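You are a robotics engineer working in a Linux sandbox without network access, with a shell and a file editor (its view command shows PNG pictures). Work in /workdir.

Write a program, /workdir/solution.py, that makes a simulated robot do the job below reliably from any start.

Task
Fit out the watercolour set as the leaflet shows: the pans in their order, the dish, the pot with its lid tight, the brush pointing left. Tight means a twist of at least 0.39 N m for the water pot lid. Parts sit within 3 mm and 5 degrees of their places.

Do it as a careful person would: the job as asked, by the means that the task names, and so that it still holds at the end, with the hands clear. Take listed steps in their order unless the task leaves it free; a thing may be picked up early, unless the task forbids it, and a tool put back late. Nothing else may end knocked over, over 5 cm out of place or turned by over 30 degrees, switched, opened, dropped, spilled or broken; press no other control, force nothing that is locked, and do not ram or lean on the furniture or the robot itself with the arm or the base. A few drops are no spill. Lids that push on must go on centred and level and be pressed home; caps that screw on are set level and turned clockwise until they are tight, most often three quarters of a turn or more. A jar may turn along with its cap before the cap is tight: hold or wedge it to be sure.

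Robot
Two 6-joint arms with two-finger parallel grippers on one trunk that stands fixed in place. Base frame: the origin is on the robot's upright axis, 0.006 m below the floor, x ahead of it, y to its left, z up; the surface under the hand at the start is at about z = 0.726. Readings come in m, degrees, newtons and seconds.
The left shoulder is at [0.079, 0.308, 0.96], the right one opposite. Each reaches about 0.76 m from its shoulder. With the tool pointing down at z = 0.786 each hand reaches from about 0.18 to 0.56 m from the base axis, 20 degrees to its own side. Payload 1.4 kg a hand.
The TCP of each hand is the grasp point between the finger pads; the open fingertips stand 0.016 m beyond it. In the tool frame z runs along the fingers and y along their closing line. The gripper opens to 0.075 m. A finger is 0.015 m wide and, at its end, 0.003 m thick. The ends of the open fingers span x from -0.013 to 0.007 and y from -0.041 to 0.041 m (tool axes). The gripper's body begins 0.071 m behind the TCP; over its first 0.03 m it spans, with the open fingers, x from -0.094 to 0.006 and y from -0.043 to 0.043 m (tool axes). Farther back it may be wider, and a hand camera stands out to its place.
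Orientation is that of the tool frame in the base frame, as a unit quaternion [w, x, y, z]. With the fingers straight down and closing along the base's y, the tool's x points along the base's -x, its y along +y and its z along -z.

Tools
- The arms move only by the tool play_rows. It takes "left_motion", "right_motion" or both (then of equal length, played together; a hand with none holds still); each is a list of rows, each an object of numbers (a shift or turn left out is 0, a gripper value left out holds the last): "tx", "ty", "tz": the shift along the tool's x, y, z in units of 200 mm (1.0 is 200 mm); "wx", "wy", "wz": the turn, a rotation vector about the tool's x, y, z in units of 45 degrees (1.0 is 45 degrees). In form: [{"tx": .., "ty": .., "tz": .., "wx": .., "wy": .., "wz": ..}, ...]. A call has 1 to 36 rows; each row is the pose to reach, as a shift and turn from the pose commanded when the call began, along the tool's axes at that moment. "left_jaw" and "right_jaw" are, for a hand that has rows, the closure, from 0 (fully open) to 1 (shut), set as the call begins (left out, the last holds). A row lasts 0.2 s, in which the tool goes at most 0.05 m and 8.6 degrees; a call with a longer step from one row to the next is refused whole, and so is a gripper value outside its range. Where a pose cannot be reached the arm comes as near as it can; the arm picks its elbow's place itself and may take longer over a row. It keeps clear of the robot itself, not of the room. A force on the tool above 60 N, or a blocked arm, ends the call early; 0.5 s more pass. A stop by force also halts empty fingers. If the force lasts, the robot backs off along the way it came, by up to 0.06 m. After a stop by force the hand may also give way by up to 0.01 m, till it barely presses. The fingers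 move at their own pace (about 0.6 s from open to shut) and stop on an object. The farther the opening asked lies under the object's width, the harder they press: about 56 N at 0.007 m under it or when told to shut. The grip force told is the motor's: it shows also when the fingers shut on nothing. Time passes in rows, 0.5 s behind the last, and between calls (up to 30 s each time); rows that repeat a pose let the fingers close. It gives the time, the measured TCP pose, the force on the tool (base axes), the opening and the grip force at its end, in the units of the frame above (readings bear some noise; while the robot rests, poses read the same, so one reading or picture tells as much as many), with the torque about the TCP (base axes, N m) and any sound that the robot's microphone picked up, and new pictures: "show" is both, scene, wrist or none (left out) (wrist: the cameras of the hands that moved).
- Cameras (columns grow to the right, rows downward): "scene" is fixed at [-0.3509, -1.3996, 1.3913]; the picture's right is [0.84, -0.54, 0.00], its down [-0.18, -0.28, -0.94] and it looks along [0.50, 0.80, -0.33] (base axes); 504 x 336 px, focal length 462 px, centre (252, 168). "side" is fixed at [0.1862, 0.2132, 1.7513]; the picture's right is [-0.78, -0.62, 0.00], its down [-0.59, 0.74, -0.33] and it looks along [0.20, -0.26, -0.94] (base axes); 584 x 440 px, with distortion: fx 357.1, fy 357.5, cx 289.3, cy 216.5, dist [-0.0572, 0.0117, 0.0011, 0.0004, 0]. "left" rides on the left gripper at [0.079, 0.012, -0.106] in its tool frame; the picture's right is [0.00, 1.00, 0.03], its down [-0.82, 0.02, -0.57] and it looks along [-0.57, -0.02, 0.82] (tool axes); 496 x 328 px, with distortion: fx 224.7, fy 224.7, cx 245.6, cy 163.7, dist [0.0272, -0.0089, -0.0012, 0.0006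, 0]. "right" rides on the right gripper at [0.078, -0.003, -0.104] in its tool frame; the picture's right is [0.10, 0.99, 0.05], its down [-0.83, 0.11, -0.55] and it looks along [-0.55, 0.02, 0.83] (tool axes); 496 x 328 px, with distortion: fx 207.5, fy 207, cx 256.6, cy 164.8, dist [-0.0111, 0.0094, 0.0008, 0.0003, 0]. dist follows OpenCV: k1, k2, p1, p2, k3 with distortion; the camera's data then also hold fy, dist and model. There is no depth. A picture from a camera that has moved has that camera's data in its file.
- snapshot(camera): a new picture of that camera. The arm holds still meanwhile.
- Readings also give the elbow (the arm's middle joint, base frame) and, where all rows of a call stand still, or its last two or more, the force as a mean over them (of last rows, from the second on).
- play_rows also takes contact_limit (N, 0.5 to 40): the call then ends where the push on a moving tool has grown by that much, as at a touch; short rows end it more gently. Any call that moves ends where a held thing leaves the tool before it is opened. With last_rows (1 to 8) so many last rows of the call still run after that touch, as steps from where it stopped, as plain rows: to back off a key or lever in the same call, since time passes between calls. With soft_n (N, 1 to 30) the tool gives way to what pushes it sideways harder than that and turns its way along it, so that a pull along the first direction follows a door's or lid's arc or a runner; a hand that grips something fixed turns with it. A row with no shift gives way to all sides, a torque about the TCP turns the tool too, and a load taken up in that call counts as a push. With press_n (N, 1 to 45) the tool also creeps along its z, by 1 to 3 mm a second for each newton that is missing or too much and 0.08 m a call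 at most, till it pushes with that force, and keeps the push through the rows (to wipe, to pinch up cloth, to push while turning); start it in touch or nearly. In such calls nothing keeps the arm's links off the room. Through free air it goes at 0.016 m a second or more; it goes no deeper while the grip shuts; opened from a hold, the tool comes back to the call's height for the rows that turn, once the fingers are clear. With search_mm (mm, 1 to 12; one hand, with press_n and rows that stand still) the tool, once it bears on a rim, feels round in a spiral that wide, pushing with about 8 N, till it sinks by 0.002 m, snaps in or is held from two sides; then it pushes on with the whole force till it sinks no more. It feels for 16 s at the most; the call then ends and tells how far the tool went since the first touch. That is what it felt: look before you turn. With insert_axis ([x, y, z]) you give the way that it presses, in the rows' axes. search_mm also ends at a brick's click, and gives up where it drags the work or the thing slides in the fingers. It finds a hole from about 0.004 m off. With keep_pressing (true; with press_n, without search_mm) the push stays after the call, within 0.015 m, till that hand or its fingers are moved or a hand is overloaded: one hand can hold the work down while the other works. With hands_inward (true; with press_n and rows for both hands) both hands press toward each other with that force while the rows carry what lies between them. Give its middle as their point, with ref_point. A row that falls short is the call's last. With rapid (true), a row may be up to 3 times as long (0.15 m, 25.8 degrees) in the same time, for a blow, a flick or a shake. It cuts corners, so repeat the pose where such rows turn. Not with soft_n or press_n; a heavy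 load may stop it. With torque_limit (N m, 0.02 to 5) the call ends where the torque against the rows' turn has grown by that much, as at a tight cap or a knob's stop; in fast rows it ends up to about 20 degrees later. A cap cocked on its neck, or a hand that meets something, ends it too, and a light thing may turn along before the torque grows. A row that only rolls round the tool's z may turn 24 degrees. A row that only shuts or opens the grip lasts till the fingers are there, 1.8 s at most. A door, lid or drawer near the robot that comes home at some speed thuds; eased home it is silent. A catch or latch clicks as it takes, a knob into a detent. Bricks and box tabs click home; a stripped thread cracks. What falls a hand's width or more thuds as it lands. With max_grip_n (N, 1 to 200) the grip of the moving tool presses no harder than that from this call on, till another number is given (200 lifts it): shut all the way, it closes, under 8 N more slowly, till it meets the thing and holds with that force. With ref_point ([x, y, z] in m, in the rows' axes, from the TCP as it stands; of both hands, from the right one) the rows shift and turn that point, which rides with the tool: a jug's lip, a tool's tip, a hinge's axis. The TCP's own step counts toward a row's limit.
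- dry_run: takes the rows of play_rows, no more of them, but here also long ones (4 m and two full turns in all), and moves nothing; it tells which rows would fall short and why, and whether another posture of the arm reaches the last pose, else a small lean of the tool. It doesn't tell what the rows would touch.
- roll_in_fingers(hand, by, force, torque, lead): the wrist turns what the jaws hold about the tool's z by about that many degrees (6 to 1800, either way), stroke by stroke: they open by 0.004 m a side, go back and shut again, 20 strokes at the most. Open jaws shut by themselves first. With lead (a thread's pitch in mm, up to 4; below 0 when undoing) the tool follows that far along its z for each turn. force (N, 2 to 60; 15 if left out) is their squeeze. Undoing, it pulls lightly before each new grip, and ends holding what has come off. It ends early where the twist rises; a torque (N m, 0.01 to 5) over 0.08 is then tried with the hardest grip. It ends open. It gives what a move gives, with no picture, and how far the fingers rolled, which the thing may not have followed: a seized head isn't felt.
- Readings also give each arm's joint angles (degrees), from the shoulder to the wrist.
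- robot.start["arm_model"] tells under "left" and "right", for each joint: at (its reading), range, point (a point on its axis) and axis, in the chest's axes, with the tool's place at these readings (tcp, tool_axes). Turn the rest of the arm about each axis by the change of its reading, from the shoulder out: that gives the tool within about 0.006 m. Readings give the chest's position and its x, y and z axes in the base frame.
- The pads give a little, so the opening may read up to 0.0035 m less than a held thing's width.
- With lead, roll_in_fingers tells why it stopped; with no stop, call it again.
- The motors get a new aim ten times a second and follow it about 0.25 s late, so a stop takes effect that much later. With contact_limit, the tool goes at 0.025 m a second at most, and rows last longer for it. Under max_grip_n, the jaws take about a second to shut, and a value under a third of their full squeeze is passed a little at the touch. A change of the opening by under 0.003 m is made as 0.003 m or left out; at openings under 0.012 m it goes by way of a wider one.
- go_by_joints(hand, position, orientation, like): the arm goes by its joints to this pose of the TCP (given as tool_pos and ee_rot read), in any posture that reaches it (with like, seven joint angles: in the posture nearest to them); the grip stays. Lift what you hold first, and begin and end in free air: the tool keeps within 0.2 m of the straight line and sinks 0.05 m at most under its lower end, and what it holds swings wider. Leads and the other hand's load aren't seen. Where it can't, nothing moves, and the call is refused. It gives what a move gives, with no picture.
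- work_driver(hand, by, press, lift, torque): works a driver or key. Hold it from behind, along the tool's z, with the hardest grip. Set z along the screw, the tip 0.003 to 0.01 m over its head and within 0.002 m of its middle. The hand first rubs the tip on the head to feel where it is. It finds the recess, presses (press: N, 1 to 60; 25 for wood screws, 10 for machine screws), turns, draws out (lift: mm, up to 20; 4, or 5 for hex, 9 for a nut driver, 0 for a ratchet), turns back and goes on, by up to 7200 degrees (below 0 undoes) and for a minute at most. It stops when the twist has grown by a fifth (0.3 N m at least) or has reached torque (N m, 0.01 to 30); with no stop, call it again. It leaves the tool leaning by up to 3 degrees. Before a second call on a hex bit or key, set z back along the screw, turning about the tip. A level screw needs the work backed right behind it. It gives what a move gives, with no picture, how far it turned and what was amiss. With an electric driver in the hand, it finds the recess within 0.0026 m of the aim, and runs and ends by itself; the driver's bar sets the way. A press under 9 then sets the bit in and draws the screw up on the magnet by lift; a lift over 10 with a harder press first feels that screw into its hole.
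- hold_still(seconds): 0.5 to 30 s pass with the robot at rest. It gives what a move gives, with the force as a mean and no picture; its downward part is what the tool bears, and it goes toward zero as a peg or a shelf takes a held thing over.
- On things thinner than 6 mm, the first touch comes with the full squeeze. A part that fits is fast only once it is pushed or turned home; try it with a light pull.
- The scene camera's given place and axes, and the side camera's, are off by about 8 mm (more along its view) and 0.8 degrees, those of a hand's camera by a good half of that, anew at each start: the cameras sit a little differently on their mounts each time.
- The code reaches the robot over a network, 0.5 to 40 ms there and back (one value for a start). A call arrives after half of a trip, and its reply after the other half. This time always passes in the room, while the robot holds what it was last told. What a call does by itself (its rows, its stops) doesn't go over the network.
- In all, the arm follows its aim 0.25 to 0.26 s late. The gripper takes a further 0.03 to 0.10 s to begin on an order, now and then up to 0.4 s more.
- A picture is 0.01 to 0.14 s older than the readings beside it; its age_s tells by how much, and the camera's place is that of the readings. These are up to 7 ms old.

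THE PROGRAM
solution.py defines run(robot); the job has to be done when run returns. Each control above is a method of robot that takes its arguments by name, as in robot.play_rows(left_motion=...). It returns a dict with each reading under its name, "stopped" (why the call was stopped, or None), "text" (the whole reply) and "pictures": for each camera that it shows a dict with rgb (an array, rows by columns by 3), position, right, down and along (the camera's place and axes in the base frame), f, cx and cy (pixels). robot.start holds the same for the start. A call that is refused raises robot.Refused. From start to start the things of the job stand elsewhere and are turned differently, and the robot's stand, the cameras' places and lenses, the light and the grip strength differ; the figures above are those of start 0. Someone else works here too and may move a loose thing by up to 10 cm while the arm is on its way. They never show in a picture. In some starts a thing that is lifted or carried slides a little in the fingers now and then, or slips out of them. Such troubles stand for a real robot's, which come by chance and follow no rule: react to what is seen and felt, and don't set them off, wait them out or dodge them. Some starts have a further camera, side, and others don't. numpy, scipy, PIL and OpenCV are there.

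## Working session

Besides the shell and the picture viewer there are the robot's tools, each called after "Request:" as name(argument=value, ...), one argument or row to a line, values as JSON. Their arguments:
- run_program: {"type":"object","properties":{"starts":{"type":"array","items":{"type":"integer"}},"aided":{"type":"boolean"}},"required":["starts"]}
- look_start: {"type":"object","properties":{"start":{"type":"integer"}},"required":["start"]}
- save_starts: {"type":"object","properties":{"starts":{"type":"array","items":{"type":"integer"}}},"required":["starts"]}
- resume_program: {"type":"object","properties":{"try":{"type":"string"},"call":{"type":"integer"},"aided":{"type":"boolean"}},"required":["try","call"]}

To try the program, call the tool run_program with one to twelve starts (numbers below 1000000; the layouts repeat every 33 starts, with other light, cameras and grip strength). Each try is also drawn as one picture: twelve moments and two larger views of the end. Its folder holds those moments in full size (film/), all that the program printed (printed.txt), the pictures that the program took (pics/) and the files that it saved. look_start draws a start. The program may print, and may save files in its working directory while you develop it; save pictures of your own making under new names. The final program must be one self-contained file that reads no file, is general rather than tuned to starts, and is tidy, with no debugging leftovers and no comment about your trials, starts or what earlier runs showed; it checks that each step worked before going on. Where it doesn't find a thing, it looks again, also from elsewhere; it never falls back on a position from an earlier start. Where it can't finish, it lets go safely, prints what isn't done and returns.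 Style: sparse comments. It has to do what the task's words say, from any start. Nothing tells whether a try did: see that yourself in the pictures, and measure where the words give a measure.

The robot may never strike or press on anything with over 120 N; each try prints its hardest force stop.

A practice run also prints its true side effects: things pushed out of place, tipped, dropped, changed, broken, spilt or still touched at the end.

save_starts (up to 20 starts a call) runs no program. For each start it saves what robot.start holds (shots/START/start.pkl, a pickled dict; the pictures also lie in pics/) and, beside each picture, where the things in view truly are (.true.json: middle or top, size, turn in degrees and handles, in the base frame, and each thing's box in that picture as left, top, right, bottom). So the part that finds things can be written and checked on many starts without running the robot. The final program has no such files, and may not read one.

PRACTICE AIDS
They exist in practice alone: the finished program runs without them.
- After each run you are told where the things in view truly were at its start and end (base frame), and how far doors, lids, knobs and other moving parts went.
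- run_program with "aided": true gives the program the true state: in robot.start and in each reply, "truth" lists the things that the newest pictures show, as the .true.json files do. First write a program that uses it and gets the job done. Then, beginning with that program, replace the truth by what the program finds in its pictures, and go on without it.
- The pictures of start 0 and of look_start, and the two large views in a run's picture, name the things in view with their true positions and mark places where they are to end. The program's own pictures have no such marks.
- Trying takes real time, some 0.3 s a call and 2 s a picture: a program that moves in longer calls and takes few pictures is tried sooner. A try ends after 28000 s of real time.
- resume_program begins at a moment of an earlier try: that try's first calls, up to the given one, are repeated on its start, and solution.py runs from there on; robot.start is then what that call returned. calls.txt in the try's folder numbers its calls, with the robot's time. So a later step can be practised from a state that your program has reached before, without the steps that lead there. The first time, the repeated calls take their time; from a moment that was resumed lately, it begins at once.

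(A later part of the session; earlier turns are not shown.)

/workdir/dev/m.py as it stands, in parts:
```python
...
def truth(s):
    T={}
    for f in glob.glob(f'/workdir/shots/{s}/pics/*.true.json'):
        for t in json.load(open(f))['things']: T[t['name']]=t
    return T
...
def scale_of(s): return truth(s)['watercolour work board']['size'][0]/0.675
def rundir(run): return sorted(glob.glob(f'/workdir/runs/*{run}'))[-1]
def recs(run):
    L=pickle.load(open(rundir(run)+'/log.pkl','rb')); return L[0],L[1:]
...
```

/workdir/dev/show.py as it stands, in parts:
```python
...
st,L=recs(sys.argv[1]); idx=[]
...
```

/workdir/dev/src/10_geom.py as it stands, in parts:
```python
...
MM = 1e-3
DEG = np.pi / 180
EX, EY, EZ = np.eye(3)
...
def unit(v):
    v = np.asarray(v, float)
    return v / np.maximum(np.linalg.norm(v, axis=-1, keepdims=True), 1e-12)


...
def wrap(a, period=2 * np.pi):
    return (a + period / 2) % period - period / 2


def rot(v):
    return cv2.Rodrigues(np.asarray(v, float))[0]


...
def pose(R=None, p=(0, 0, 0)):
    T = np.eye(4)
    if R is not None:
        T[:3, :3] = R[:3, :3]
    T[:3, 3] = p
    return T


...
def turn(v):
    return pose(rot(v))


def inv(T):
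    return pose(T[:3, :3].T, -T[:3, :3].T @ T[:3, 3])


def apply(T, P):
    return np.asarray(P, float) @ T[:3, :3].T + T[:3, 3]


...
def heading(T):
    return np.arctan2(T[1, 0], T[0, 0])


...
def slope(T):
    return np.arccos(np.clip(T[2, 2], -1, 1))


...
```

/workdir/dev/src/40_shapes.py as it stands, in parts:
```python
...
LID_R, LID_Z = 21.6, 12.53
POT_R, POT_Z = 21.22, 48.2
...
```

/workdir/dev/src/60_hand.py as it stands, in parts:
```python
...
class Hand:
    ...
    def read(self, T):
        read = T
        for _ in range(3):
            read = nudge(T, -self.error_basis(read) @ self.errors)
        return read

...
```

```bash
cd /workdir/dev && cat exp6.py dbg.py m.py show.py ed.py; cat src/20_kin.py; ls /workdir /workdir/dev
```

```text
def run(robot):
    b = Job(robot); b.survey(); b.fit(b.pot); lid = b.lid
    def st(tag):
        hand.look(); T = {t['name']: t for t in robot.truth}; r = hand.reply
        g = lambda n: (T[n]['centre'], T[n]['yaw'], T[n]['tilt']) if n in T else (0, 0, 0)
        p, l = g('water pot'), g('water pot lid')
        note('ST', tag, 'F', r[hand.name + '_contact_force'], 'M', r[hand.name + '_ft_torque'], 'Mz', float(np.dot(r[hand.name + '_ft_torque'], -hand.reading[:3, 2])), 'slack', hand.slack * 1000, 'pot', p[1:], 'lid', l[0] and l[0][2], l[2], 'rel', (l[1] - p[1]) % 360, 'H', g('walnut paint holder'), 'call', robot.n)
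    def about(a, T, v=EZ):
        c = apply(hand.T @ hold, (0, 0, 0)); return shift(c) @ turn(v * a) @ shift(-c) @ T
    def spin(a):
        n = int(np.ceil(abs(a) / (7 * DEG))); T = hand.true(hand.command)
        rows = [hand.read(about(a * i / n, T)) for i in range(1, n + 1)]; hand.play(rows + rows[-1:])
    def span(sign, most=70):
        a = 0
        while a < most and b.effort(hand, about(sign * (a + 10) * DEG, hand.T), 0.055, b.boxes(lid, b.pot), 0) < 1.5: a += 10
        return sign * a * DEG
    for _ in range(3):
        hand, spot = b.take(lid)
        if spot is None: break
        b.stand(hand, lid, spot)
    b.insert(hand, lid); hold = hand.carried[lid]; st('in'); total = 0
    def regrip():
        nonlocal hold
        hand.step(EZ * max(0, 0.004 - hand.slack)); lid.T = hand.T @ hold; hand.carried.clear(); hand.set_jaw(0.06)
        spin(span(1, 140)); b.watch(hand, lid, 0.008)
        for _ in range(3):
            d = lid.T[:3, 3] - (hand.T @ hold)[:3, 3]; note('regrip', d * 1000)
            if norm(d) < 0.0012: break
            hand.step(d); b.watch(hand, lid)
        hand.set_jaw(0, 5, max_grip_n=200); hand.carried[lid] = hold
    while total < 500 * DEG:
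        hand.step(EZ * (-hand.slack - 0.001), GENTLE); st('press'); a = span(-1, 140)
        for _ in range(2): spin(a / 2); st('turn')
        total -= a; regrip()
    for tilt in (0, 3, 6, 9):
        hand.step(EZ * (-hand.slack - 0.004), GENTLE); st('PRESS %d' % tilt)
        v = np.cross(EZ, unit((b.holder[:3, 3] - lid.T[:3, 3]) * [1, 1, 0])); c = apply(b.holder, np.r_[POT_SEAT, -7] * b.k)
        W = shift(c) @ turn(v * tilt * DEG) @ shift(-c)
        hand.move(W @ hand.T, GENTLE); st('tilted'); a = span(-1, 90)
        for _ in range(3):
            T = hand.true(hand.command); hand.play([hand.read(about(a / 3 * min(i, 8) / 8, T, W[:3, 2])) for i in range(1, 11)]); st('turn')
        hand.move(inv(W) @ hand.T, GENTLE); regrip()
    b.let_go(hand, lid); b.park(hand)


# ---- development only
import pickle as _pickle, time as _time, traceback as _tb
np.set_printoptions(precision=2, suppress=True, linewidth=200)
_LOG, _TXT = [], []
U = np.array([MM] * 3 + [DEG] * 3)
def note(*a):
    _TXT.append('#%d ' % (len(_LOG) - 1) + ' '.join(' '.join(('%.3g' % x if isinstance(x, float) else str(x)).split()) for x in a))
_look = Hand.look
def _look2(self):
    v = _look(self)
    v.rec = dict(png=cv2.imencode('.png', v.rgb)[1], hand=self.name, reading=v.reading, gap=v.gap, T=v.T, tool=v.tool, fits=[],
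                 reply={k: x for k, x in self.reply.items() if k not in ('pictures', 'text')}, cmd=self.command)
    _LOG.append(v.rec)
    return v
Hand.look = _look2
_fit = fit_pose
def fit_pose(view, shape, T, *a, **k):
    f = _fit(view, shape, T, *a, **k)
    if hasattr(view, 'rec'):
        uv, _, seen = drawn(view, shape(apply(inv(f.T), view.T[:3, 3])), f.T)
        view.rec['fits'].append((uv[seen].astype(np.float32), f.support, f.T, T))
    return f
class _Spy:
    def __init__(s, r): s._r = r; s.n = 0
    def __getattr__(s, n):
        a = getattr(s._r, n)
        if n in ('start', 'Refused'): return a
        def call(**k):
            r = a(**k); s.n += 1
            if r.get('truth'): s.truth = r['truth']
            extra = [l for l in r['text'].split('\n') if not l.startswith(('left_', 'right_', 'time', 'chest', 'taken', 'left joints', 'right joints', 'truth', 'stops so far', 'stopped in'))]
            if r['stopped'] or extra: note('CALL', s.n, n, r['stopped'], ' | '.join(extra)[:400])
            return r
        return call
_run = run
def run(robot):
    t = _time.time()
    try: _run(_Spy(robot))
    except Exception: note(_tb.format_exc()); print(_tb.format_exc()[-600:])
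    note('real time', _time.time() - t, 'cpu', _time.process_time())
    _pickle.dump([dict(robot.start)] + _LOG, open('log.pkl', 'wb'))
    open('notes.txt', 'w').write('\n'.join(_TXT) + '\n')
import pickle, numpy as np, cv2, sys
def load(s): return pickle.load(open(f'/workdir/shots/{s}/start.pkl','rb'))
def save(n,im): cv2.imwrite(f'/workdir/dev/{n}.png',im[...,::-1] if im.ndim==3 else im)
def grid(ims,c):
    h=max(i.shape[0] for i in ims); w=max(i.shape[1] for i in ims)
    r=(len(ims)+c-1)//c
    o=np.zeros((r*h,c*w,3),np.uint8)
    for k,i in enumerate(ims):
        if i.ndim==2: i=np.dstack([i]*3)
        o[k//c*h:k//c*h+i.shape[0],k%c*w:k%c*w+i.shape[1]]=i
    return o
import json,glob
def truth(s):
    T={}
    for f in glob.glob(f'/workdir/shots/{s}/pics/*.true.json'):
        for t in json.load(open(f))['things']: T[t['name']]=t
    return T
np.set_printoptions(precision=3,suppress=True,linewidth=170)
def src(*names):
    return '\n\n'.join(open(f).read() for f in sorted(glob.glob('/workdir/dev/src/*.py')) if not names or any(n in f for n in names))
for _f in sorted(glob.glob('/workdir/dev/src/*.py')): exec(compile(open(_f).read(),_f,'exec'))
def log(run): return pickle.load(open(glob.glob(f'/workdir/runs/{run}*/log.pkl')[0],'rb'))
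def u8(a): return np.clip(a,0,255).astype(np.uint8)
def readT(r,h): return pose(from_quaternion(r[h+'_ee_rot']),r[h+'_tool_pos'])
def zoom(im,c,half,k,marks=(),gain=1.0):
    hx,hy=(half,half) if np.isscalar(half) else half
    M=np.array([[k,0,(hx-c[0])*k],[0,k,(hy-c[1])*k]],float)
    o=u8(cv2.warpAffine(im,M,(int(2*hx*k),int(2*hy*k)),flags=cv2.INTER_CUBIC)*gain)
    for uv,col in marks:
        for p in np.reshape(uv,(-1,2)):
            if np.abs(p).max()<5000: cv2.circle(o,tuple(np.rint((M@np.r_[p,1])*16).astype(int).tolist()),18,col,-1,cv2.LINE_AA,4)
    return o
def label(im,t):
    cv2.putText(im,str(t),(3,14),0,0.5,(0,0,0),3); cv2.putText(im,str(t),(3,14),0,0.5,(255,255,0),1); return im
def gridlines(im,xs,ys,step=0.01):
    for a,ax in ((xs,0),(ys,1)):
        for g in np.arange(np.ceil(min(a)/step),np.floor(max(a)/step)+1)*step:
            i=int(np.argmin(abs(a-g)))
            if ax==0: im[::4,i]=(255,0,0); cv2.putText(im,'%d'%round(g*1000),(i+1,10),0,0.35,(0,0,255))
            else: im[i,::4]=(255,0,0); cv2.putText(im,'%d'%round(g*1000),(1,i-1),0,0.35,(0,0,255))
    return im
U=np.array([MM]*3+[DEG]*3)
def calviews(run):
    L=log(run); out=[]
    for h in('left','right'):
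        rs=[r for r in L[1:] if r['hand']==h]
        op=[r for r in rs if r[h+'_finger_gap']>0.074]
        pic=dict(op[0]['pictures'][h]); pic['rgb']=u8(np.mean([r['pictures'][h]['rgb'] for r in op if r['tag']!='holder'],0))
        v=View(pic); v.T=inv(readT(op[0],h))@v.T; g=op[0][h+'_finger_gap']
        mv=np.array(list(itertools.product(*[np.arange(-10,11)*MM]*3)))
        T=shift(mv[sweep(v,finger_shape(g),np.eye(4),mv).argmax()])
        f=fit_pose(v,lambda e:finger_shape(g),T,U*[4,4,4,.3,.3,.3]); M=inv(f.T)@v.T
        for r in rs:
            u=View(r['pictures'][h]); u.tool=readT(r,h); u.T=u.tool@M; u.M=M; u.r=r; u.hand=h; u.tag=r['tag']; u.gap=r[h+'_finger_gap']
            blank_gripper(u,u.tool,u.gap); out.append(u)
    return L[0],out
def scale_of(s): return truth(s)['watercolour work board']['size'][0]/0.675
def rundir(run): return sorted(glob.glob(f'/workdir/runs/*{run}'))[-1]
def recs(run):
    L=pickle.load(open(rundir(run)+'/log.pkl','rb')); return L[0],L[1:]
def mkview(st,r):
    v=View(dict(st['pictures'][r['hand']],rgb=cv2.imdecode(r['png'],1))); v.T=r['T']; v.tool=r['tool']; v.gap=r['gap']; v.reading=r['reading']; blank_gripper(v,v.tool,v.gap); return v
def note(*a): pass
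def aligned_truth(s,H,k):
    TT=truth(s%33); t=TT['walnut paint holder']
    A=pose(rot(EZ*heading(H)),H[:3,3])@inv(pose(rot(EZ*t['yaw']*DEG),np.array(t['centre'])+EZ*3.7*k)); out={}
    for n,t in TT.items():
        if 'size' in t: out[n]=(A@pose(rot(EZ*t['yaw']*DEG),np.array(t['centre'])+EZ*t['size'][2]/2*('brush' not in n)),t['tilt'])
    return out
def replay(s):
    st,L=recs('010_start%d'%s); H,k=L[0]['H'],L[0]['k']
    class R: start=st
    hands={n:Hand(R,n) for n in('left','right')}; V=[]
    for r in L:
        v=mkview(st,r); h=v.hand=hands[r['hand']]; h.mount=r['mount']; v.eye=None; v.grazing=[]; V.append(v)
    return list(hands.values()),V,H,k
def calibrated(s):
    hands,V,H,k=replay(s); H,B,k,E=pickle.load(open('/workdir/dev/calib.pkl','rb'))[s]
    for h,e in zip(hands,E): h.errors=e
    return hands,[v.hand.locate(v) for v in V],H,B,k
def bench(s):
    hands,V,H,B,k=calibrated(s); b=Bench(hands[0].robot); b.hands,b.holder,b.board,b.k=hands,H,B,k
    for v in V: v.found={}
    for h in hands: h.white=np.median([v.white for v in V[:12] if v.hand is h])
    return b,V
def partviews(run):
    st,L=recs(run); txt=open(rundir(run)+'/notes.txt').read().split('\n'); k=scale_of(int(run.split('start')[1])%33)*MM; out=[]
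    for l in txt:
        g=re.match(r'#(\d+) (\w+ pan|dish|pot|lid|brush) ([\d.]+) ',l)
        if g:
            r=L[int(g[1])]; v=mkview(st,r); v.i=int(g[1]); v.name=g[2]; v.k=k; v.fits=r['fits']; v.run=run; v.r=r
            v.held=r['reply'][r['hand']+'_finger_force']>8
            if v.held: v.free[:]=1; blank_gripper(v,v.tool,v.gap+6*MM)
            out.append(v)
    return out
# show.py RUN idx,idx,a-b [zoom half-width] [n = no marks] -> dev/a.png
from m import *
st,L=recs(sys.argv[1]); idx=[]
for t in sys.argv[2].split(','):
    a=[int(x) for x in t.split('-')]; idx+=range(a[0],a[-1]+1)
z=int(sys.argv[3]) if len(sys.argv)>3 else 0; o=[]
cols=[(255,255,0),(0,255,255),(255,0,255),(0,255,0)]
for i in idx:
    if i>=len(L): break
    r=L[i]; v=mkview(st,r); mk=[(f[0],cols[j%4]) for j,f in enumerate(r['fits'][-4:])] if len(sys.argv)<5 else []
    o.append(label(zoom(v.rgb,v.project(apply(v.tool,[0,0,0.016])),(z,z*0.75),210/z,mk) if z else zoom(v.rgb,(248,150),(248,150),0.9,mk),'%d %s'%(i,r['hand'][0])))
save('a',grid(o,min(4,len(o))))
def sub(path,*pairs):
    path=path if '/' in path else __import__('glob').glob('/workdir/dev/src/*%s*'%path)[0]
    s=open(path).read()
    for a,b in zip(pairs[::2],pairs[1::2]):
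        assert s.count(a)==1,(s.count(a),a)
        s=s.replace(a,b)
    open(path,'w').write(s)
# ---------------------------------------------------------------- kinematics

DOWN = np.diag([-1.0, 1.0, -1.0])


class Chain:
    """Base yaw, three parallel pitch joints, wrist yaw and wrist roll."""

    def __init__(self, model, chest):
        self.used = [i for i, a in enumerate(model["axis"]) if norm(a) > 0.5]
        pick = lambda key: np.array(model[key], float)[self.used]
        self.at, self.limits = pick("at") * DEG, pick("range") * DEG
        self.points, self.axes = apply(chest, pick("point")), unit(pick("axis") @ chest[:3, :3].T)
        self.tool = chest @ pose(squared(model["tool_axes"]).T, model["tcp"])
        square = self.at.copy()
        square[4] = self.limits[4].mean()
        self.tool, self.points, self.axes = self.walk(square)
        self.at = square
        a, p = self.axes, self.points
        self.wrist = p[4] + a[4] * np.dot(p[5] - p[4], a[4])
        self.wrist_in_tool = apply(inv(self.tool), self.wrist)
        self.outward = np.cross(a[1], EZ)
        self.base = p[0]

    def walk(self, q):
        T, points, axes = np.eye(4), [], []
        for p, a, d in zip(self.points, self.axes, q - self.at):
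            points.append(apply(T, p))
            axes.append(T[:3, :3] @ a)
            R = rot(a * d)
            T = T @ pose(R, p - R @ p)
        return T @ self.tool, np.array(points), np.array(axes)

    def solve(self, T):
        """Joint angles for the pose, and the room (radians) to the nearest limit; below 0 it is out of reach."""
        a, p = self.axes, self.points
        wrist = apply(T, self.wrist_in_tool) - p[0]
        yaw = wrap(np.arctan2(wrist[1], wrist[0]) - np.arctan2(self.outward[1], self.outward[0]))
        back = rot(-yaw * EZ)
        frame = np.column_stack([self.outward, a[1], EZ])
        flat = lambda v: complex(v @ frame[:, 0], -v @ EZ)
        R = back @ T[:3, :3] @ self.tool[:3, :3].T
        v = R @ a[5]
        d5 = np.arcsin(np.clip(v @ a[1], -1, 1)) * np.sign(np.cross(a[4], a[5]) @ a[1])
        pitch = np.angle(flat(v) / flat(a[5]))
        rest = rot(-a[4] * d5) @ rot(-a[1] * pitch) @ R @ a[4]
        d6 = np.arctan2(np.cross(a[4], rest) @ a[5], a[4] @ rest)
        goal = flat(back @ wrist + p[0] - p[1]) - flat(self.wrist - p[3]) * np.exp(1j * pitch)
        upper, fore = flat(p[2] - p[1]), flat(p[3] - p[2])
        stretch = (abs(goal) ** 2 - abs(upper) ** 2 - abs(fore) ** 2) / (2 * abs(upper) * abs(fore))
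        bend = np.arccos(np.clip(stretch, -1, 1))
        d3 = bend - np.angle(fore / upper)
        d2 = np.angle(goal / (upper + fore * np.exp(1j * d3)))
        q = self.at + np.array([yaw * np.sign(a[0][2]), d2, d3, pitch - d2 - d3, d5, d6])
        q[[0, 3, 5]] = wrap(q[[0, 3, 5]])
        room = min(np.min(q - self.limits[:, 0]), np.min(self.limits[:, 1] - q))
        return q, min(room, 1.5 * (0.99 - stretch))
/workdir:
dev
pics
runs
shots
solution.py
start0

/workdir/dev:
a.png
arm.pkl
b.png
base0.py
c.png
cal.py
calib.pkl
dbg.py
deta.pkl
detb.pkl
ed.py
errmodel.py
exp1.py
exp2.py
exp3.py
exp4.py
exp5.py
exp6.py
fingerfit.py
hf2.py
holderfit.py
m.py
old_shapes.txt
pans.pkl
shapecal.py
show.py
src
t.py
t2.py
t3.py
t_kin.py
tdet.py
tplan.py
x1.py
```

```bash
cd /workdir && ls runs | tail -8; for s in 1 6; do echo == $s; grep -nE "AT|TROUBLE|HOME|plan|corner|gap|Trouble" runs/017_start$s/notes.txt | cut -c1-150 | tail -32; done
```

```text
015_start1
015_start3
015_start6
016_start34
017_start0
017_start1
017_start3
017_start6
== 1
14:#39 plan pot 0.00444 0.00222 0.00222 0.00222 right pitch 10 width 41.5 False
22:#42 gap 40.5 41.5
24:#43 corner [-0. -0.] 0
29:#45 AT [-0.27 -1.8 7.75 -0.42 0.07 0.23] slack 1.03 F [-0.2, -1.0, 2.2]
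32:#46 AT [-0.62 0.41 4.23 -0.01 0.03 0.01] slack 1.8 F [-0.6, -0.2, 0.9]
35:#47 AT [-0.6 -0.33 -0.75 -0.06 -0.05 -0.16] slack 1.38 F [0.3, 0.0, 1.5]
38:#48 AT [-0.51 -0.35 -2.6 0.02 -0.02 -0.13] slack 2 F [-1.9, -0.3, 1.5]
41:#49 AT [ 0.02 0.51 -5.31 0.13 -0.13 -0.33] slack 2.25 F [-1.4, 0.2, 1.3]
44:#50 AT [ 0.08 0.31 -6.22 0.17 -0.09 -0.31] slack 1.11 F [-0.8, 0.5, 2.6]
47:#51 AT [ 0.4 -0.59 -7.48 -0.07 -0.12 -0.04] slack 1.38 F [-2.4, -0.9, 1.9]
50:#52 AT [ 0.72 -0.37 -10.58 -0.23 -0.2 -0.05] slack 2.92 F [-3.9, -1.4, 1.1]
53:#53 AT [ 0.3 0.51 -12.36 0.05 -0.06 0.23] slack 1.78 F [0.5, 2.2, 3.1]
56:#54 HOME pot 1.13 2.18 0.0833 [-0.74 0.5 2.29]
57:#54 plan lid 0.00444 0.00222 0.00222 0.00222 right pitch 10 width 42.3 False
67:#58 gap 41.5 42.3
69:#59 corner [-0. -0.] 0
74:#61 AT [ 0.26 1.71 7.26 0.35 0.06 -0.05] slack 0.689 F [0.1, -0.8, 2.6]
77:#62 AT [-0.13 0.62 4.38 0.32 0.09 0.12] slack 1.25 F [0.4, -0.4, 3.2]
80:#63 AT [-0.28 -0.29 0.7 -0.24 -0.06 0.26] slack -0.0567 F [-2.7, -0.6, 8.6]
83:#64 AT [-0.44 -0.04 0.65 -0.14 -0.06 0.22] slack -0.568 F [-1.6, -0.1, 10.1]
86:#65 AT [-0.48 0.04 0.64 -0.13 -0.04 0.22] slack -0.886 F [-3.2, -0.8, 11.2]
89:#66 AT [-0.41 0.07 0.5 0.4 0.12 0.15] slack -0.0865 F [-1.9, 0.8, 12.4]
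92:#67 AT [-0.37 0.99 0.56 0.29 0.06 0.04] slack -0.618 F [-5.0, -0.1, 12.3]
95:#68 AT [-0.11 1.19 0.46 0.33 -0. -0.01] slack -0.435 F [-4.0, -0.6, 12.0]
98:#69 AT [ 0.05 1.61 0.62 0.22 0.16 -0.2 ] slack -0.386 F [-4.2, 0.1, 11.3]
101:#70 AT [ 0.3 1.87 0.56 -0.07 -0.06 -0.27] slack -0.555 F [-2.6, -0.4, 13.1]
104:#71 AT [-0.17 0.22 0.42 0.54 -0.11 0.2 ] slack -0.37 F [1.3, 1.4, 10.7]
107:#72 AT [ 0.04 0.79 0.37 0.56 -0.1 0.1 ] slack -0.434 F [-2.6, -0.2, 10.4]
108:#72 Traceback (most recent call last): File "solution.py", line 1743, in run try: _run(_Spy(robot)) ~~~~^^^^^^^^^^^^^ File "solution.py", line 168
== 6
50:#52 AT [ 0.96 -0.15 -0.1 -0.01 0.09 0.18] slack 7.08 F [7.5, 4.6, -1.5]
53:#53 AT [-1.19 -1.13 0.36 -0.12 0.29 0.21] slack 3.97 F [-7.2, -4.8, 0.1]
56:#54 AT [ 0.57 -0.62 -2.45 -0.09 0.08 0.17] slack 3.02 F [-0.2, 0.5, 1.4]
59:#55 AT [ 0.65 -0.5 -2.77 -0.08 0.05 0.15] slack 0.785 F [1.5, 1.0, 4.5]
62:#56 AT [ 0.67 -0.46 -2.79 -0.02 -0.05 0.16] slack 0.354 F [-5.9, -3.8, 5.5]
65:#57 AT [ 0.68 -0.43 -2.84 0.1 -0.29 0.11] slack 0.123 F [-6.7, -3.0, 5.7]
68:#58 AT [ 0.68 -0.43 -2.83 0.1 -0.3 0.1 ] slack -0.105 F [-7.2, -4.0, 7.0]
71:#59 AT [ 0.7 -0.15 -3.19 -0.19 -0.15 -0.03] slack 0.165 F [5.4, 5.3, 10.3]
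74:#60 AT [ 0.66 -0.13 -3.22 -0.22 -0.09 -0.07] slack -0.0427 F [-6.6, -4.6, 5.2]
77:#61 AT [ 0.66 -0.1 -3.23 -0.16 -0.29 -0.06] slack -0.0472 F [-7.6, -3.4, 6.1]
80:#62 HOME pot 0.963 2.05 0.165 [0.52 0.19 2.2 ]
81:#62 plan lid 1.29 0.393 0.897 0.00222 right pitch 28 width 44.6 False
89:#65 gap 44 44.6
91:#66 corner [-0. -0.] 0.693
96:#68 AT [ 0.91 -1.13 10.57 -0.34 0.1 0.22] slack 2.89 F [-0.7, 0.0, 2.0]
99:#69 AT [ 1.05 -3.96 6.06 0.2 -0.08 -0.16] slack 3.34 F [-0.9, -1.5, 1.6]
102:#70 AT [-1.31 2.49 2.69 0.16 0.02 -0.66] slack 4.6 F [0.2, 1.7, 0.7]
105:#71 AT [-0.61 4.63 0.71 0.18 -0.08 -0.36] slack 7.43 F [5.0, 4.7, -0.9]
108:#72 AT [-2.2 -0.47 4.55 0.29 0.19 -0.09] slack 7.79 F [2.5, 1.6, -0.9]
111:#73 AT [ 2. -5.16 7.21 0.24 0.02 -0.15] slack 7.99 F [6.8, 5.7, -0.7]
114:#74 AT [ 2.12 1.8 4.05 0.42 -0.37 0.08] slack 7.57 F [5.2, 5.1, -1.4]
117:#75 AT [-2.01 0.78 3.73 -0.12 0.39 0.63] slack 3.83 F [-2.2, -0.4, 0.8]
120:#76 AT [-0.88 1.4 1.45 0.04 0.16 0.7 ] slack -0.0574 F [-5.1, -4.5, 5.5]
123:#77 AT [-0.81 1.58 1.34 0.2 -0.05 0.3 ] slack -0.966 F [-2.8, -2.9, 8.1]
126:#78 AT [-0.81 1.5 1.32 0.58 0.21 -0.26] slack -1.38 F [2.5, 1.2, 9.6]
129:#79 AT [-0.7 1.67 1.4 0.58 0.28 -0.27] slack -1.55 F [-4.3, -4.2, 6.2]
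132:#80 AT [-0.53 1.42 1.4 0.57 0.27 -0.33] slack -1.44 F [4.0, 3.7, 10.2]
135:#81 AT [-0.18 1.44 1.55 0.34 0.45 -0.3 ] slack -1.05 F [4.9, 4.0, 8.9]
138:#82 AT [-0.04 1.51 1.36 -0.15 0.05 -0. ] slack -1.71 F [-4.2, -4.9, 6.2]
141:#83 AT [-0.32 0.57 1.16 -0.03 -0.38 -0.01] slack -1.03 F [-4.5, -4.7, 5.3]
144:#84 AT [ 0.19 0.63 1.12 -0.09 -0.07 0.39] slack -1.1 F [5.1, 2.3, 9.5]
145:#84 Traceback (most recent call last): File "solution.py", line 1743, in run try: _run(_Spy(robot)) ~~~~^^^^^^^^^^^^^ File "solution.py", line 168
```

View /workdir/start0/pics/000_side.png

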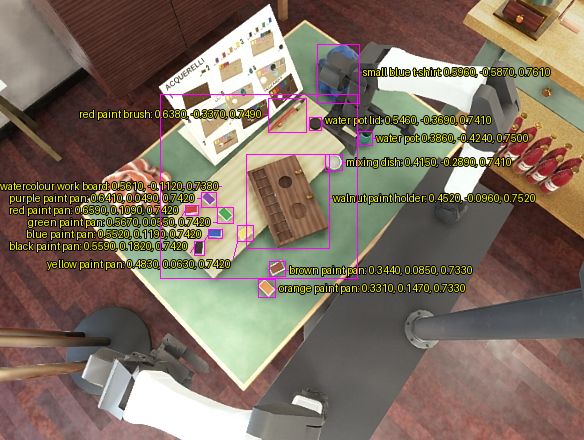

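```bash
cd /workdir/dev && cat > t.py <<'E'
from m import *
for s in (0,1,3,6):
    run='017_start%d'%s; st,L=recs(run); txt=open(rundir(run)+'/notes.txt').read().split('\n')
    lidat=[i for i,l in enumerate(txt) if 'plan lid' in l][0]
    print(run, scale_of(s))
    n=0
    for l in txt[lidat:]:
        g=re.match(r'#(\d+) AT (\[.*?\])',l)
        if g:
            r=L[int(g[1])]; T={t['name']:t for t in r['reply'].get('truth') or []}
            n+=1
            if n<3: print(list(T), r['reply'].keys() if n==1 and s==0 else '')
            if 'water pot' in T and 'water pot lid' in T:
                print(g[1],g[2],(np.array(T['water pot lid']['centre'])-T['water pot']['centre'])*1000)
E
python t.py | cut -c1-400; grep -n "ST" ../runs/017_start0/notes.txt | cut -c1-220 | head -8; grep -nE "AT" ../runs/017_start0/notes.txt | cut -c1-150 | tail -10;  grep -nE "AT" ../runs/017_start3/notes.txt | cut -c1-150 | tail -14; python - <<'E'
from m import *
T=truth(0)
for n in('water pot','water pot lid','walnut paint holder','red paint brush','mixing dish','red paint pan'): print(T[n])
E
```

```text
017_start0 0.9614814814814815
['walnut paint holder', 'yellow paint pan', 'orange paint pan', 'red paint pan', 'purple paint pan', 'blue paint pan', 'green paint pan', 'brown paint pan', 'black paint pan', 'mixing dish', 'water pot', 'red paint brush', 'water pot lid', 'watercolour work board', 'watercolour leaflet', 'pasta cutter work board'] dict_keys(['stopped', 'time', 'left_tool_pos', 'left_ee_rot', 'left_contact_force', 
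65 [-2.68 -1.69 8.63 -0.28 0.31 0.02] [-3.  1. 38.]
['walnut paint holder', 'yellow paint pan', 'orange paint pan', 'red paint pan', 'purple paint pan', 'blue paint pan', 'green paint pan', 'brown paint pan', 'black paint pan', 'mixing dish', 'water pot', 'red paint brush', 'water pot lid', 'watercolour work board', 'watercolour leaflet', 'pasta cutter work board'] 
66 [ 0. 1.07 9.53 0.32 -0.34 0.03] [ 1.  2. 39.]
67 [ 1.18 1.71 4.3 0.19 -0.26 -0.02] [ 2.  2. 34.]
68 [ 1.16 1.64 4.37 0.19 -0.23 -0.01] [ 2.  2. 34.]
69 [-2.31 -2.36 0.47 -0.47 0.27 -0.09] [-3.  0. 30.]
70 [ 0.75 -0.16 5.28 -0.11 0.01 -0.13] [ 1.  0. 35.]
71 [-0.38 -1.51 1.27 -0.24 0.07 -0.15] [-1.  0. 31.]
72 [ 0.53 -0.5 -0.9 0.03 -0.11 -0.1 ] [ 1.  0. 29.]
73 [ 0.66 -0.27 -4.16 -0.03 -0.05 -0.19] [ 0.  0. 25.]
74 [ 0.71 -0.16 -5.41 -0.11 -0. -0.19] [ 0.  0. 23.]
75 [ 0.62 -0.2 -5.48 0.07 -0.12 -0.2 ] [ 0.  0. 24.]
76 [ 0.65 -0.13 -5.51 0.1 -0.13 -0.2 ] [ 0.  0. 24.]
77 [ 0.63 -0.09 -5.53 0.11 -0.14 -0.21] [ 0.  0. 24.]
78 [ 0.65 -0.08 -5.51 0.12 -0.11 -0.19] [ 0.  0. 24.]
79 [ 0.82 0.07 -5.5 0.08 -0.07 0.23] [ 0.  0. 24.]
80 [ 0.86 0.09 -5.53 0.11 -0.07 0.32] [ 0.  1. 24.]
017_start1 0.9777777777777777
['walnut paint holder', 'yellow paint pan', 'orange paint pan', 'red paint pan', 'purple paint pan', 'blue paint pan', 'green paint pan', 'brown paint pan', 'black paint pan', 'mixing dish', 'water pot', 'red paint brush', 'water pot lid', 'watercolour work board', 'watercolour leaflet'] 
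61 [ 0.26 1.71 7.26 0.35 0.06 -0.05] [-1.  0. 36.]
['walnut paint holder', 'yellow paint pan', 'orange paint pan', 'red paint pan', 'purple paint pan', 'blue paint pan', 'green paint pan', 'brown paint pan', 'black paint pan', 'mixing dish', 'water pot', 'red paint brush', 'water pot lid', 'watercolour work board', 'watercolour leaflet'] 
62 [-0.13 0.62 4.38 0.32 0.09 0.12] [-2.  0. 33.]
63 [-0.28 -0.29 0.7 -0.24 -0.06 0.26] [-3.  0. 30.]
64 [-0.44 -0.04 0.65 -0.14 -0.06 0.22] [-3.  0. 30.]
65 [-0.48 0.04 0.64 -0.13 -0.04 0.22] [-3.  0. 30.]
66 [-0.41 0.07 0.5 0.4 0.12 0.15] [-3.  0. 29.]
67 [-0.37 0.99 0.56 0.29 0.06 0.04] [-2.  0. 30.]
68 [-0.11 1.19 0.46 0.33 -0. -0.01] [-2.  0. 30.]
69 [ 0.05 1.61 0.62 0.22 0.16 -0.2 ] [-2.  0. 29.]
70 [ 0.3 1.87 0.56 -0.07 -0.06 -0.27] [-1.  1. 29.]
71 [-0.17 0.22 0.42 0.54 -0.11 0.2 ] [-2.  0. 29.]
72 [ 0.04 0.79 0.37 0.56 -0.1 0.1 ] [-2.  0. 29.]
017_start3 0.9703703703703703
['walnut paint holder', 'yellow paint pan', 'orange paint pan', 'red paint pan', 'purple paint pan', 'blue paint pan', 'green paint pan', 'brown paint pan', 'black paint pan', 'mixing dish', 'water pot', 'red paint brush', 'water pot lid', 'watercolour work board', 'watercolour leaflet'] 
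67 [ 2.38 -0.61 9.73 -0.11 -0.28 0.36] [-3.  1. 39.]
['walnut paint holder', 'yellow paint pan', 'orange paint pan', 'red paint pan', 'purple paint pan', 'blue paint pan', 'green paint pan', 'brown paint pan', 'black paint pan', 'mixing dish', 'water pot', 'red paint brush', 'water pot lid', 'watercolour work board', 'watercolour leaflet'] 
68 [ 0.52 0.79 4.29 0.11 0.35 -0.09] [ 0.  0. 34.]
69 [-1.22 1.08 0.08 0.37 0.03 -0.4 ] [ 1.  0. 30.]
70 [-1.49 0.85 -0.71 -1.07 -3.65 -0.27] [ 1.  0. 29.]
71 [-1.41 0.74 -0.32 -0.19 -0.62 0.46] [ 0.  0. 29.]
72 [-1.59 0.56 -0.33 0.05 -0.36 0.09] [ 0.  0. 29.]
73 [-1.16 0.65 0.02 -0.06 0.88 0.1 ] [-1.  0. 29.]
74 [-1.56 0.29 -0.14 0.31 0.41 0. ] [ 0.  1. 29.]
75 [-1.5 0.11 -0.07 0.39 0.28 -0.08] [ 0.  1. 29.]
76 [-1.42 0.35 -0.14 0.05 0.51 -0.18] [-1.  1. 29.]
77 [-1.52 -0.11 -0.26 0.27 0.06 -0.15] [-1.  0. 29.]
78 [-0.98 0.02 -0.24 -0.01 0.2 -0.2 ] [-1.  1. 29.]
017_start6 1.034074074074074
['walnut paint holder', 'yellow paint pan', 'orange paint pan', 'red paint pan', 'purple paint pan', 'blue paint pan', 'green paint pan', 'brown paint pan', 'black paint pan', 'mixing dish', 'water pot', 'red paint brush', 'water pot lid', 'watercolour work board', 'watercolour leaflet', 'orange tea towel'] 
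68 [ 0.91 -1.13 10.57 -0.34 0.1 0.22] [-1.  1. 41.]
['walnut paint holder', 'yellow paint pan', 'orange paint pan', 'red paint pan', 'purple paint pan', 'blue paint pan', 'green paint pan', 'brown paint pan', 'black paint pan', 'mixing dish', 'water pot', 'red paint brush', 'water pot lid', 'watercolour work board', 'watercolour leaflet', 'orange tea towel'] 
69 [ 1.05 -3.96 6.06 0.2 -0.08 -0.16] [ 0.  0. 35.]
70 [-1.31 2.49 2.69 0.16 0.02 -0.66] [ 3. -3. 33.]
71 [-0.61 4.63 0.71 0.18 -0.08 -0.36] [ 2. -4. 31.]
72 [-2.2 -0.47 4.55 0.29 0.19 -0.09] [ 2.  0. 35.]
73 [ 2. -5.16 7.21 0.24 0.02 -0.15] [ 1. -1. 35.]
74 [ 2.12 1.8 4.05 0.42 -0.37 0.08] [-1. -5. 34.]
75 [-2.01 0.78 3.73 -0.12 0.39 0.63] [ 3. -3. 33.]
76 [-0.88 1.4 1.45 0.04 0.16 0.7 ] [ 2. -3. 31.]
77 [-0.81 1.58 1.34 0.2 -0.05 0.3 ] [ 2. -3. 31.]
78 [-0.81 1.5 1.32 0.58 0.21 -0.26] [ 2. -4. 31.]
79 [-0.7 1.67 1.4 0.58 0.28 -0.27] [ 2. -4. 31.]
80 [-0.53 1.42 1.4 0.57 0.27 -0.33] [ 3. -4. 31.]
81 [-0.18 1.44 1.55 0.34 0.45 -0.3 ] [ 2. -4. 31.]
82 [-0.04 1.51 1.36 -0.15 0.05 -0. ] [ 2. -4. 31.]
83 [-0.32 0.57 1.16 -0.03 -0.38 -0.01] [ 2. -3. 31.]
84 [ 0.19 0.63 1.12 -0.09 -0.07 0.39] [ 2. -2. 31.]
125:#81 ST in F [5.6, 0.1, 8.1] M [0.11, -0.01, -0.03] Mz -0.049 slack -0.0956 pot (153.0, 0) lid 0.789 0 rel 0 H ([0.452, -0.096, 0.751], -30.0, 0) call 332
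126:#82 ST press F [5.2, 1.0, 9.2] M [0.11, 0.07, 0.0] Mz -0.0127 slack -0.719 pot (153.0, 0) lid 0.789 0 rel 0 H ([0.452, -0.096, 0.751], -30.0, 0) call 334
127:#83 ST turn F [-5.5, -3.6, 7.0] M [0.08, -0.06, 0.06] Mz 0.0401 slack -0.0522 pot (150.0, 0) lid 0.789 0 rel 324 H ([0.452, -0.096, 0.751], -30.0, 0) call 338
128:#84 ST turn F [-3.4, -2.0, 8.2] M [-0.03, -0.14, 0.11] Mz 0.0765 slack 0.137 pot (150.0, 0) lid 0.789 0 rel 284 H ([0.452, -0.096, 0.751], -30.0, 0) call 340
136:#89 ST press F [-0.6, 0.7, 7.5] M [-0.01, -0.09, 0.0] Mz 0.00862 slack 0.171 pot (150.0, 0) lid 0.789 0 rel 283 H ([0.452, -0.096, 0.751], -30.0, 0) call 357
137:#90 ST turn F [-6.0, -5.2, 7.1] M [0.06, 0.0, 0.14] Mz 0.128 slack 0.615 pot (145.0, 0) lid 0.788 0 rel 220 H ([0.452, -0.096, 0.751], -30.0, 0) call 359
138:#91 ST turn F [1.6, -0.7, 6.7] M [0.06, -0.03, 0.09] Mz 0.0833 slack 0.999 pot (144.0, 1) lid 0.788 1 rel 151 H ([0.452, -0.096, 0.751], -30.0, 0) call 361
146:#96 ST press F [5.0, 2.0, 9.7] M [-0.06, 0.24, -0.03] Mz -0.0408 slack -0.306 pot (144.0, 0) lid 0.787 0 rel 151 H ([0.452, -0.096, 0.751], -30.0, 0) call 384
97:#71 AT [-0.38 -1.51 1.27 -0.24 0.07 -0.15] slack 4.99 F [-2.6, -0.7, 0.5]
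100:#72 AT [ 0.53 -0.5 -0.9 0.03 -0.11 -0.1 ] slack 2.58 F [-4.1, -2.1, 0.6]
103:#73 AT [ 0.66 -0.27 -4.16 -0.03 -0.05 -0.19] slack 3.52 F [-7.1, -3.5, 0.7]
106:#74 AT [ 0.71 -0.16 -5.41 -0.11 -0. -0.19] slack 1.33 F [-2.7, -1.0, 3.8]
109:#75 AT [ 0.62 -0.2 -5.48 0.07 -0.12 -0.2 ] slack 0.347 F [4.7, 1.8, 9.3]
112:#76 AT [ 0.65 -0.13 -5.51 0.1 -0.13 -0.2 ] slack 0.221 F [-4.1, -1.0, 8.0]
115:#77 AT [ 0.63 -0.09 -5.53 0.11 -0.14 -0.21] slack 0.00153 F [-2.6, -1.2, 7.1]
118:#78 AT [ 0.65 -0.08 -5.51 0.12 -0.11 -0.19] slack -0.32 F [1.6, -0.5, 6.8]
121:#79 AT [ 0.82 0.07 -5.5 0.08 -0.07 0.23] slack -0.0397 F [-6.8, -2.2, 6.1]
124:#80 AT [ 0.86 0.09 -5.53 0.11 -0.07 0.32] slack 0.206 F [-5.5, -5.2, 6.9]
71:#59 AT [-0.79 -0.38 -9.26 0.01 0.32 -0.1 ] slack 0.649 F [-1.8, -2.7, 3.0]
74:#60 AT [-0.82 -0.4 -9.27 0.1 0.43 -0.06] slack 0.227 F [0.8, -1.6, 3.9]
93:#67 AT [ 2.38 -0.61 9.73 -0.11 -0.28 0.36] slack 2.81 F [-1.0, -0.4, 2.5]
96:#68 AT [ 0.52 0.79 4.29 0.11 0.35 -0.09] slack 3.42 F [0.7, 0.9, 0.6]
99:#69 AT [-1.22 1.08 0.08 0.37 0.03 -0.4 ] slack 2.33 F [-5.5, -3.0, 1.2]
102:#70 AT [-1.49 0.85 -0.71 -1.07 -3.65 -0.27] slack 2.78 F [1.5, 1.1, 2.3]
105:#71 AT [-1.41 0.74 -0.32 -0.19 -0.62 0.46] slack 0.599 F [3.6, 2.6, 9.4]
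108:#72 AT [-1.59 0.56 -0.33 0.05 -0.36 0.09] slack 0.0615 F [3.1, 1.3, 9.9]
111:#73 AT [-1.16 0.65 0.02 -0.06 0.88 0.1 ] slack -0.34 F [4.3, 1.5, 10.6]
114:#74 AT [-1.56 0.29 -0.14 0.31 0.41 0. ] slack 0.162 F [-4.5, -3.6, 7.7]
117:#75 AT [-1.5 0.11 -0.07 0.39 0.28 -0.08] slack 0.00754 F [0.4, 0.1, 8.4]
120:#76 AT [-1.42 0.35 -0.14 0.05 0.51 -0.18] slack 0.0979 F [0.2, -0.4, 9.7]
123:#77 AT [-1.52 -0.11 -0.26 0.27 0.06 -0.15] slack 0.17 F [-2.9, -2.7, 6.9]
126:#78 AT [-0.98 0.02 -0.24 -0.01 0.2 -0.2 ] slack -0.0413 F [3.9, 3.2, 9.6]
{'name': 'water pot', 'centre': [0.386, -0.424, 0.75], 'size': [0.041, 0.041, 0.046], 'yaw': -176.0, 'tilt': 0, 'foot_top_z': [0.726, 0.773]}
{'name': 'water pot lid', 'centre': [0.546, -0.369, 0.741], 'size': [0.042, 0.042, 0.012], 'yaw': 166.0, 'tilt': 0, 'foot_top_z': [0.735, 0.747]}
{'name': 'walnut paint holder', 'centre': [0.452, -0.096, 0.752], 'size': [0.259, 0.163, 0.033], 'yaw': -30.0, 'tilt': 0, 'foot_top_z': [0.735, 0.768], 'box': [-10, 116, -6, 216]}
{'name': 'red paint brush', 'centre': [0.638, -0.337, 0.749], 'size': [0.185, 0.011, 0.011], 'yaw': 85.0, 'tilt': 0, 'foot_top_z': [0.744, 0.755]}
{'name': 'mixing dish', 'centre': [0.415, -0.289, 0.741], 'size': [0.05, 0.05, 0.017], 'yaw': -68.0, 'tilt': 16, 'foot_top_z': [0.724, 0.758]}
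{'name': 'red paint pan', 'centre': [0.659, 0.109, 0.742], 'size': [0.026, 0.041, 0.013], 'yaw': 133.0, 'tilt': 0, 'foot_top_z': [0.735, 0.748]}
```

```bash
cd /workdir/dev && cat > t.py <<'E'
from m import *
for s in (0,1,3,6):
    run='017_start%d'%s; st,L=recs(run); txt=open(rundir(run)+'/notes.txt').read().split('\n'); k=scale_of(s)*MM
    print(run, scale_of(s)); name=None; acc={}
    for l in txt:
        g=re.match(r'#(\d+) plan (\w+)',l)
        if g: name=g[2]
        g=re.match(r'#(\d+) AT (\[.*?\])',l)
        if g:
            r=L[int(g[1])]; T={t['name']:t for t in r['reply'].get('truth') or []}
            F=r['fits']; P=F[0][2]; H=F[-1][2]
            t=T['water pot' if name=='pot' else 'water pot lid']; h=T['walnut paint holder']
            top=np.array(t['centre'])+EZ*(POT_Z if name=='pot' else LID_Z)/2*k
            Ht=pose(rot(EZ*h['yaw']*DEG),np.array(h['centre'])+EZ*3.75*k)
            if abs(wrap(heading(Ht)-heading(H)))>1: Ht=Ht@turn(EZ*np.pi)
            e=apply(inv(H),P[:3,3])-apply(inv(Ht),top)
            sight=unit(apply(inv(H),P[:3,3])-apply(inv(H),r['T'][:3,3])); side=unit(np.cross(sight,EZ)); up=np.cross(side,sight)
            acc.setdefault(name,[]).append(np.r_[e*1000,e@sight*1000,e@side*1000,e@up*1000,sight,slope(H)/DEG])
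    for n,a in acc.items(): print(n,len(a),np.mean(a,0),np.std(a,0)[3:6])
    T={t['name']:t for t in r['reply'].get('truth')}
    print(' pot in holder', apply(inv(Ht),T['water pot']['centre'])/k+EZ*POT_Z/2, T['water pot']['foot_top_z'],h['foot_top_z'])
E
python t.py | cut -c1-200; python show.py 017_start1 62,63,70,54 75
```

```text
017_start0 0.9614814814814815
pot 7 [ 0.454 -0.54   0.845 -0.201  0.576  0.917  0.785  0.067 -0.617  0.513] [0.341 0.256 0.287]
lid 16 [ 0.865 -0.441 -0.518  0.837  0.709  0.08   0.682  0.247 -0.688  0.43 ] [0.353 0.307 0.457]
 pot in holder [ 53.227 -17.308  34.911] [0.742, 0.789] [0.735, 0.768]
017_start1 0.9777777777777777
pot 9 [ 0.091  1.68   1.063 -0.149 -1.555  1.234  0.743  0.261 -0.616  3.033] [0.402 0.41  0.441]
lid 12 [ 0.494  2.908  0.25   0.398  2.842  0.73  -0.652  0.307 -0.693  3.015] [0.355 0.355 0.305]
 pot in holder [ 52.614 -17.188  34.668] [0.735, 0.784] [0.722, 0.769]
017_start3 0.9703703703703703
pot 16 [ 0.414 -1.641  5.371 -5.699 -0.564  1.377 -0.29   0.32  -0.848  2.27 ] [3.325 0.973 1.503]
lid 12 [-2.476  0.264  2.176  0.167  0.513  3.258 -0.7   -0.071 -0.71   2.856] [0.403 0.544 1.879]
 pot in holder [ 54.916 -16.563  31.686] [0.732, 0.782] [0.72, 0.773]
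017_start6 1.034074074074074
pot 17 [-0.072 -0.237  1.179 -0.673 -0.02   0.999 -0.256 -0.649 -0.716  0.25 ] [0.398 0.374 0.284]
lid 17 [-0.274 -0.908  0.46  -0.873 -0.568  0.134 -0.323  0.865 -0.384  0.38 ] [2.16  0.58  0.234]
 pot in holder [ 53.657 -17.337  34.856] [0.745, 0.796] [0.738, 0.774]
```

View /workdir/dev/a.png

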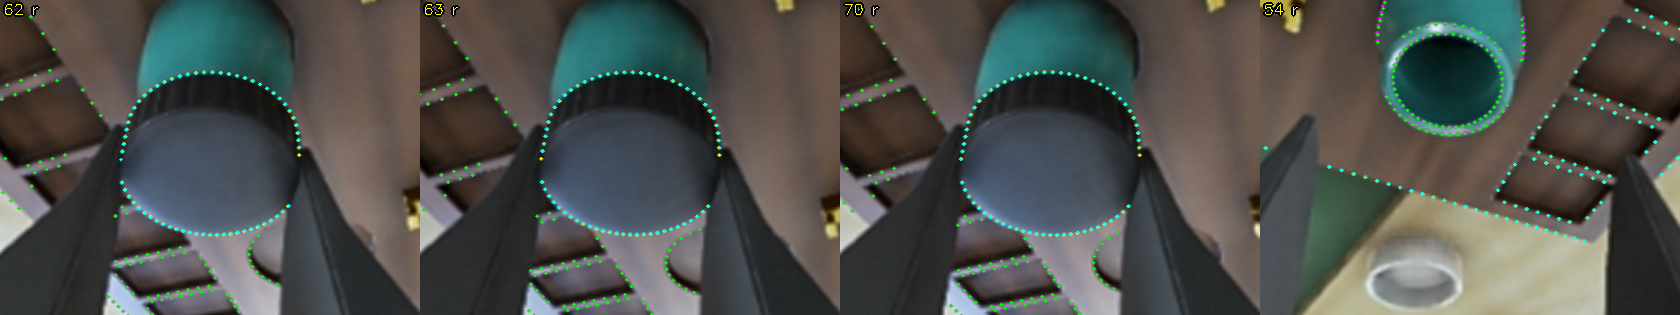

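```bash
cd /workdir/dev && cat > t.py <<'E'
from m import *
run='017_start6'; st,L=recs(run)
for i in range(63,80):
    r=L[i]; F=r['fits']
    print(i,'lid in tool',apply(inv(r['tool']),F[0][2][:3,3])*1000,round(F[0][1],2),'holder',apply(F[-1][2],[.0531,-.0174,.035])*1000,round(F[-1][1],2),len(F[-1][0]))
E
python t.py; python show.py 017_start6 69,71,73,76 75
```

```text
63 lid in tool [28.587 -0.419 66.744] 0.92 holder [ 701.976 -333.68   782.146] 0.99 72
64 lid in tool [ 9.066 -1.552 25.425] 0.93 holder [ 701.055 -333.983  783.161] 0.93 72
65 lid in tool [ 0.443 -0.303  7.793] 0.93 holder [ 700.884 -335.185  782.673] 0.93 72
66 lid in tool [0.057 0.22  8.319] 0.94 holder [ 701.383 -334.347  795.774] 0.95 66
67 lid in tool [-0.178 -0.081  8.58 ] 0.96 holder [440.541 -53.325 795.925] 0.9 291
68 lid in tool [-0.003  0.198  8.399] 0.91 holder [441.198 -53.82  794.964] 0.88 286
69 lid in tool [ 3.126 -0.281  5.174] 0.81 holder [440.899 -53.932 794.815] 0.85 281
70 lid in tool [ 1.031 -0.059  7.231] 0.88 holder [440.838 -53.92  795.105] 0.83 274
71 lid in tool [0.058 0.101 8.299] 0.91 holder [440.196 -52.164 796.032] 0.87 273
72 lid in tool [ 0.533 -0.004  7.844] 0.89 holder [439.352 -52.764 796.431] 0.81 280
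73 lid in tool [ 4.782 -0.81   3.348] 0.7 holder [439.673 -52.344 795.993] 0.82 279
74 lid in tool [ 1.953 -0.052  6.372] 0.82 holder [441.015 -54.155 796.113] 0.87 277
75 lid in tool [ 1.072 -0.025  7.303] 0.92 holder [440.776 -53.959 795.11 ] 0.84 275
76 lid in tool [0.197 0.152 8.188] 0.96 holder [440.295 -50.901 794.817] 0.82 268
77 lid in tool [0.17  0.072 8.158] 0.94 holder [439.815 -52.271 793.691] 0.84 273
78 lid in tool [0.184 0.018 8.134] 0.93 holder [439.562 -52.515 793.865] 0.88 271
79 lid in tool [-0.048  0.135  8.441] 0.87 holder [439.105 -51.674 794.063] 0.87 273
```

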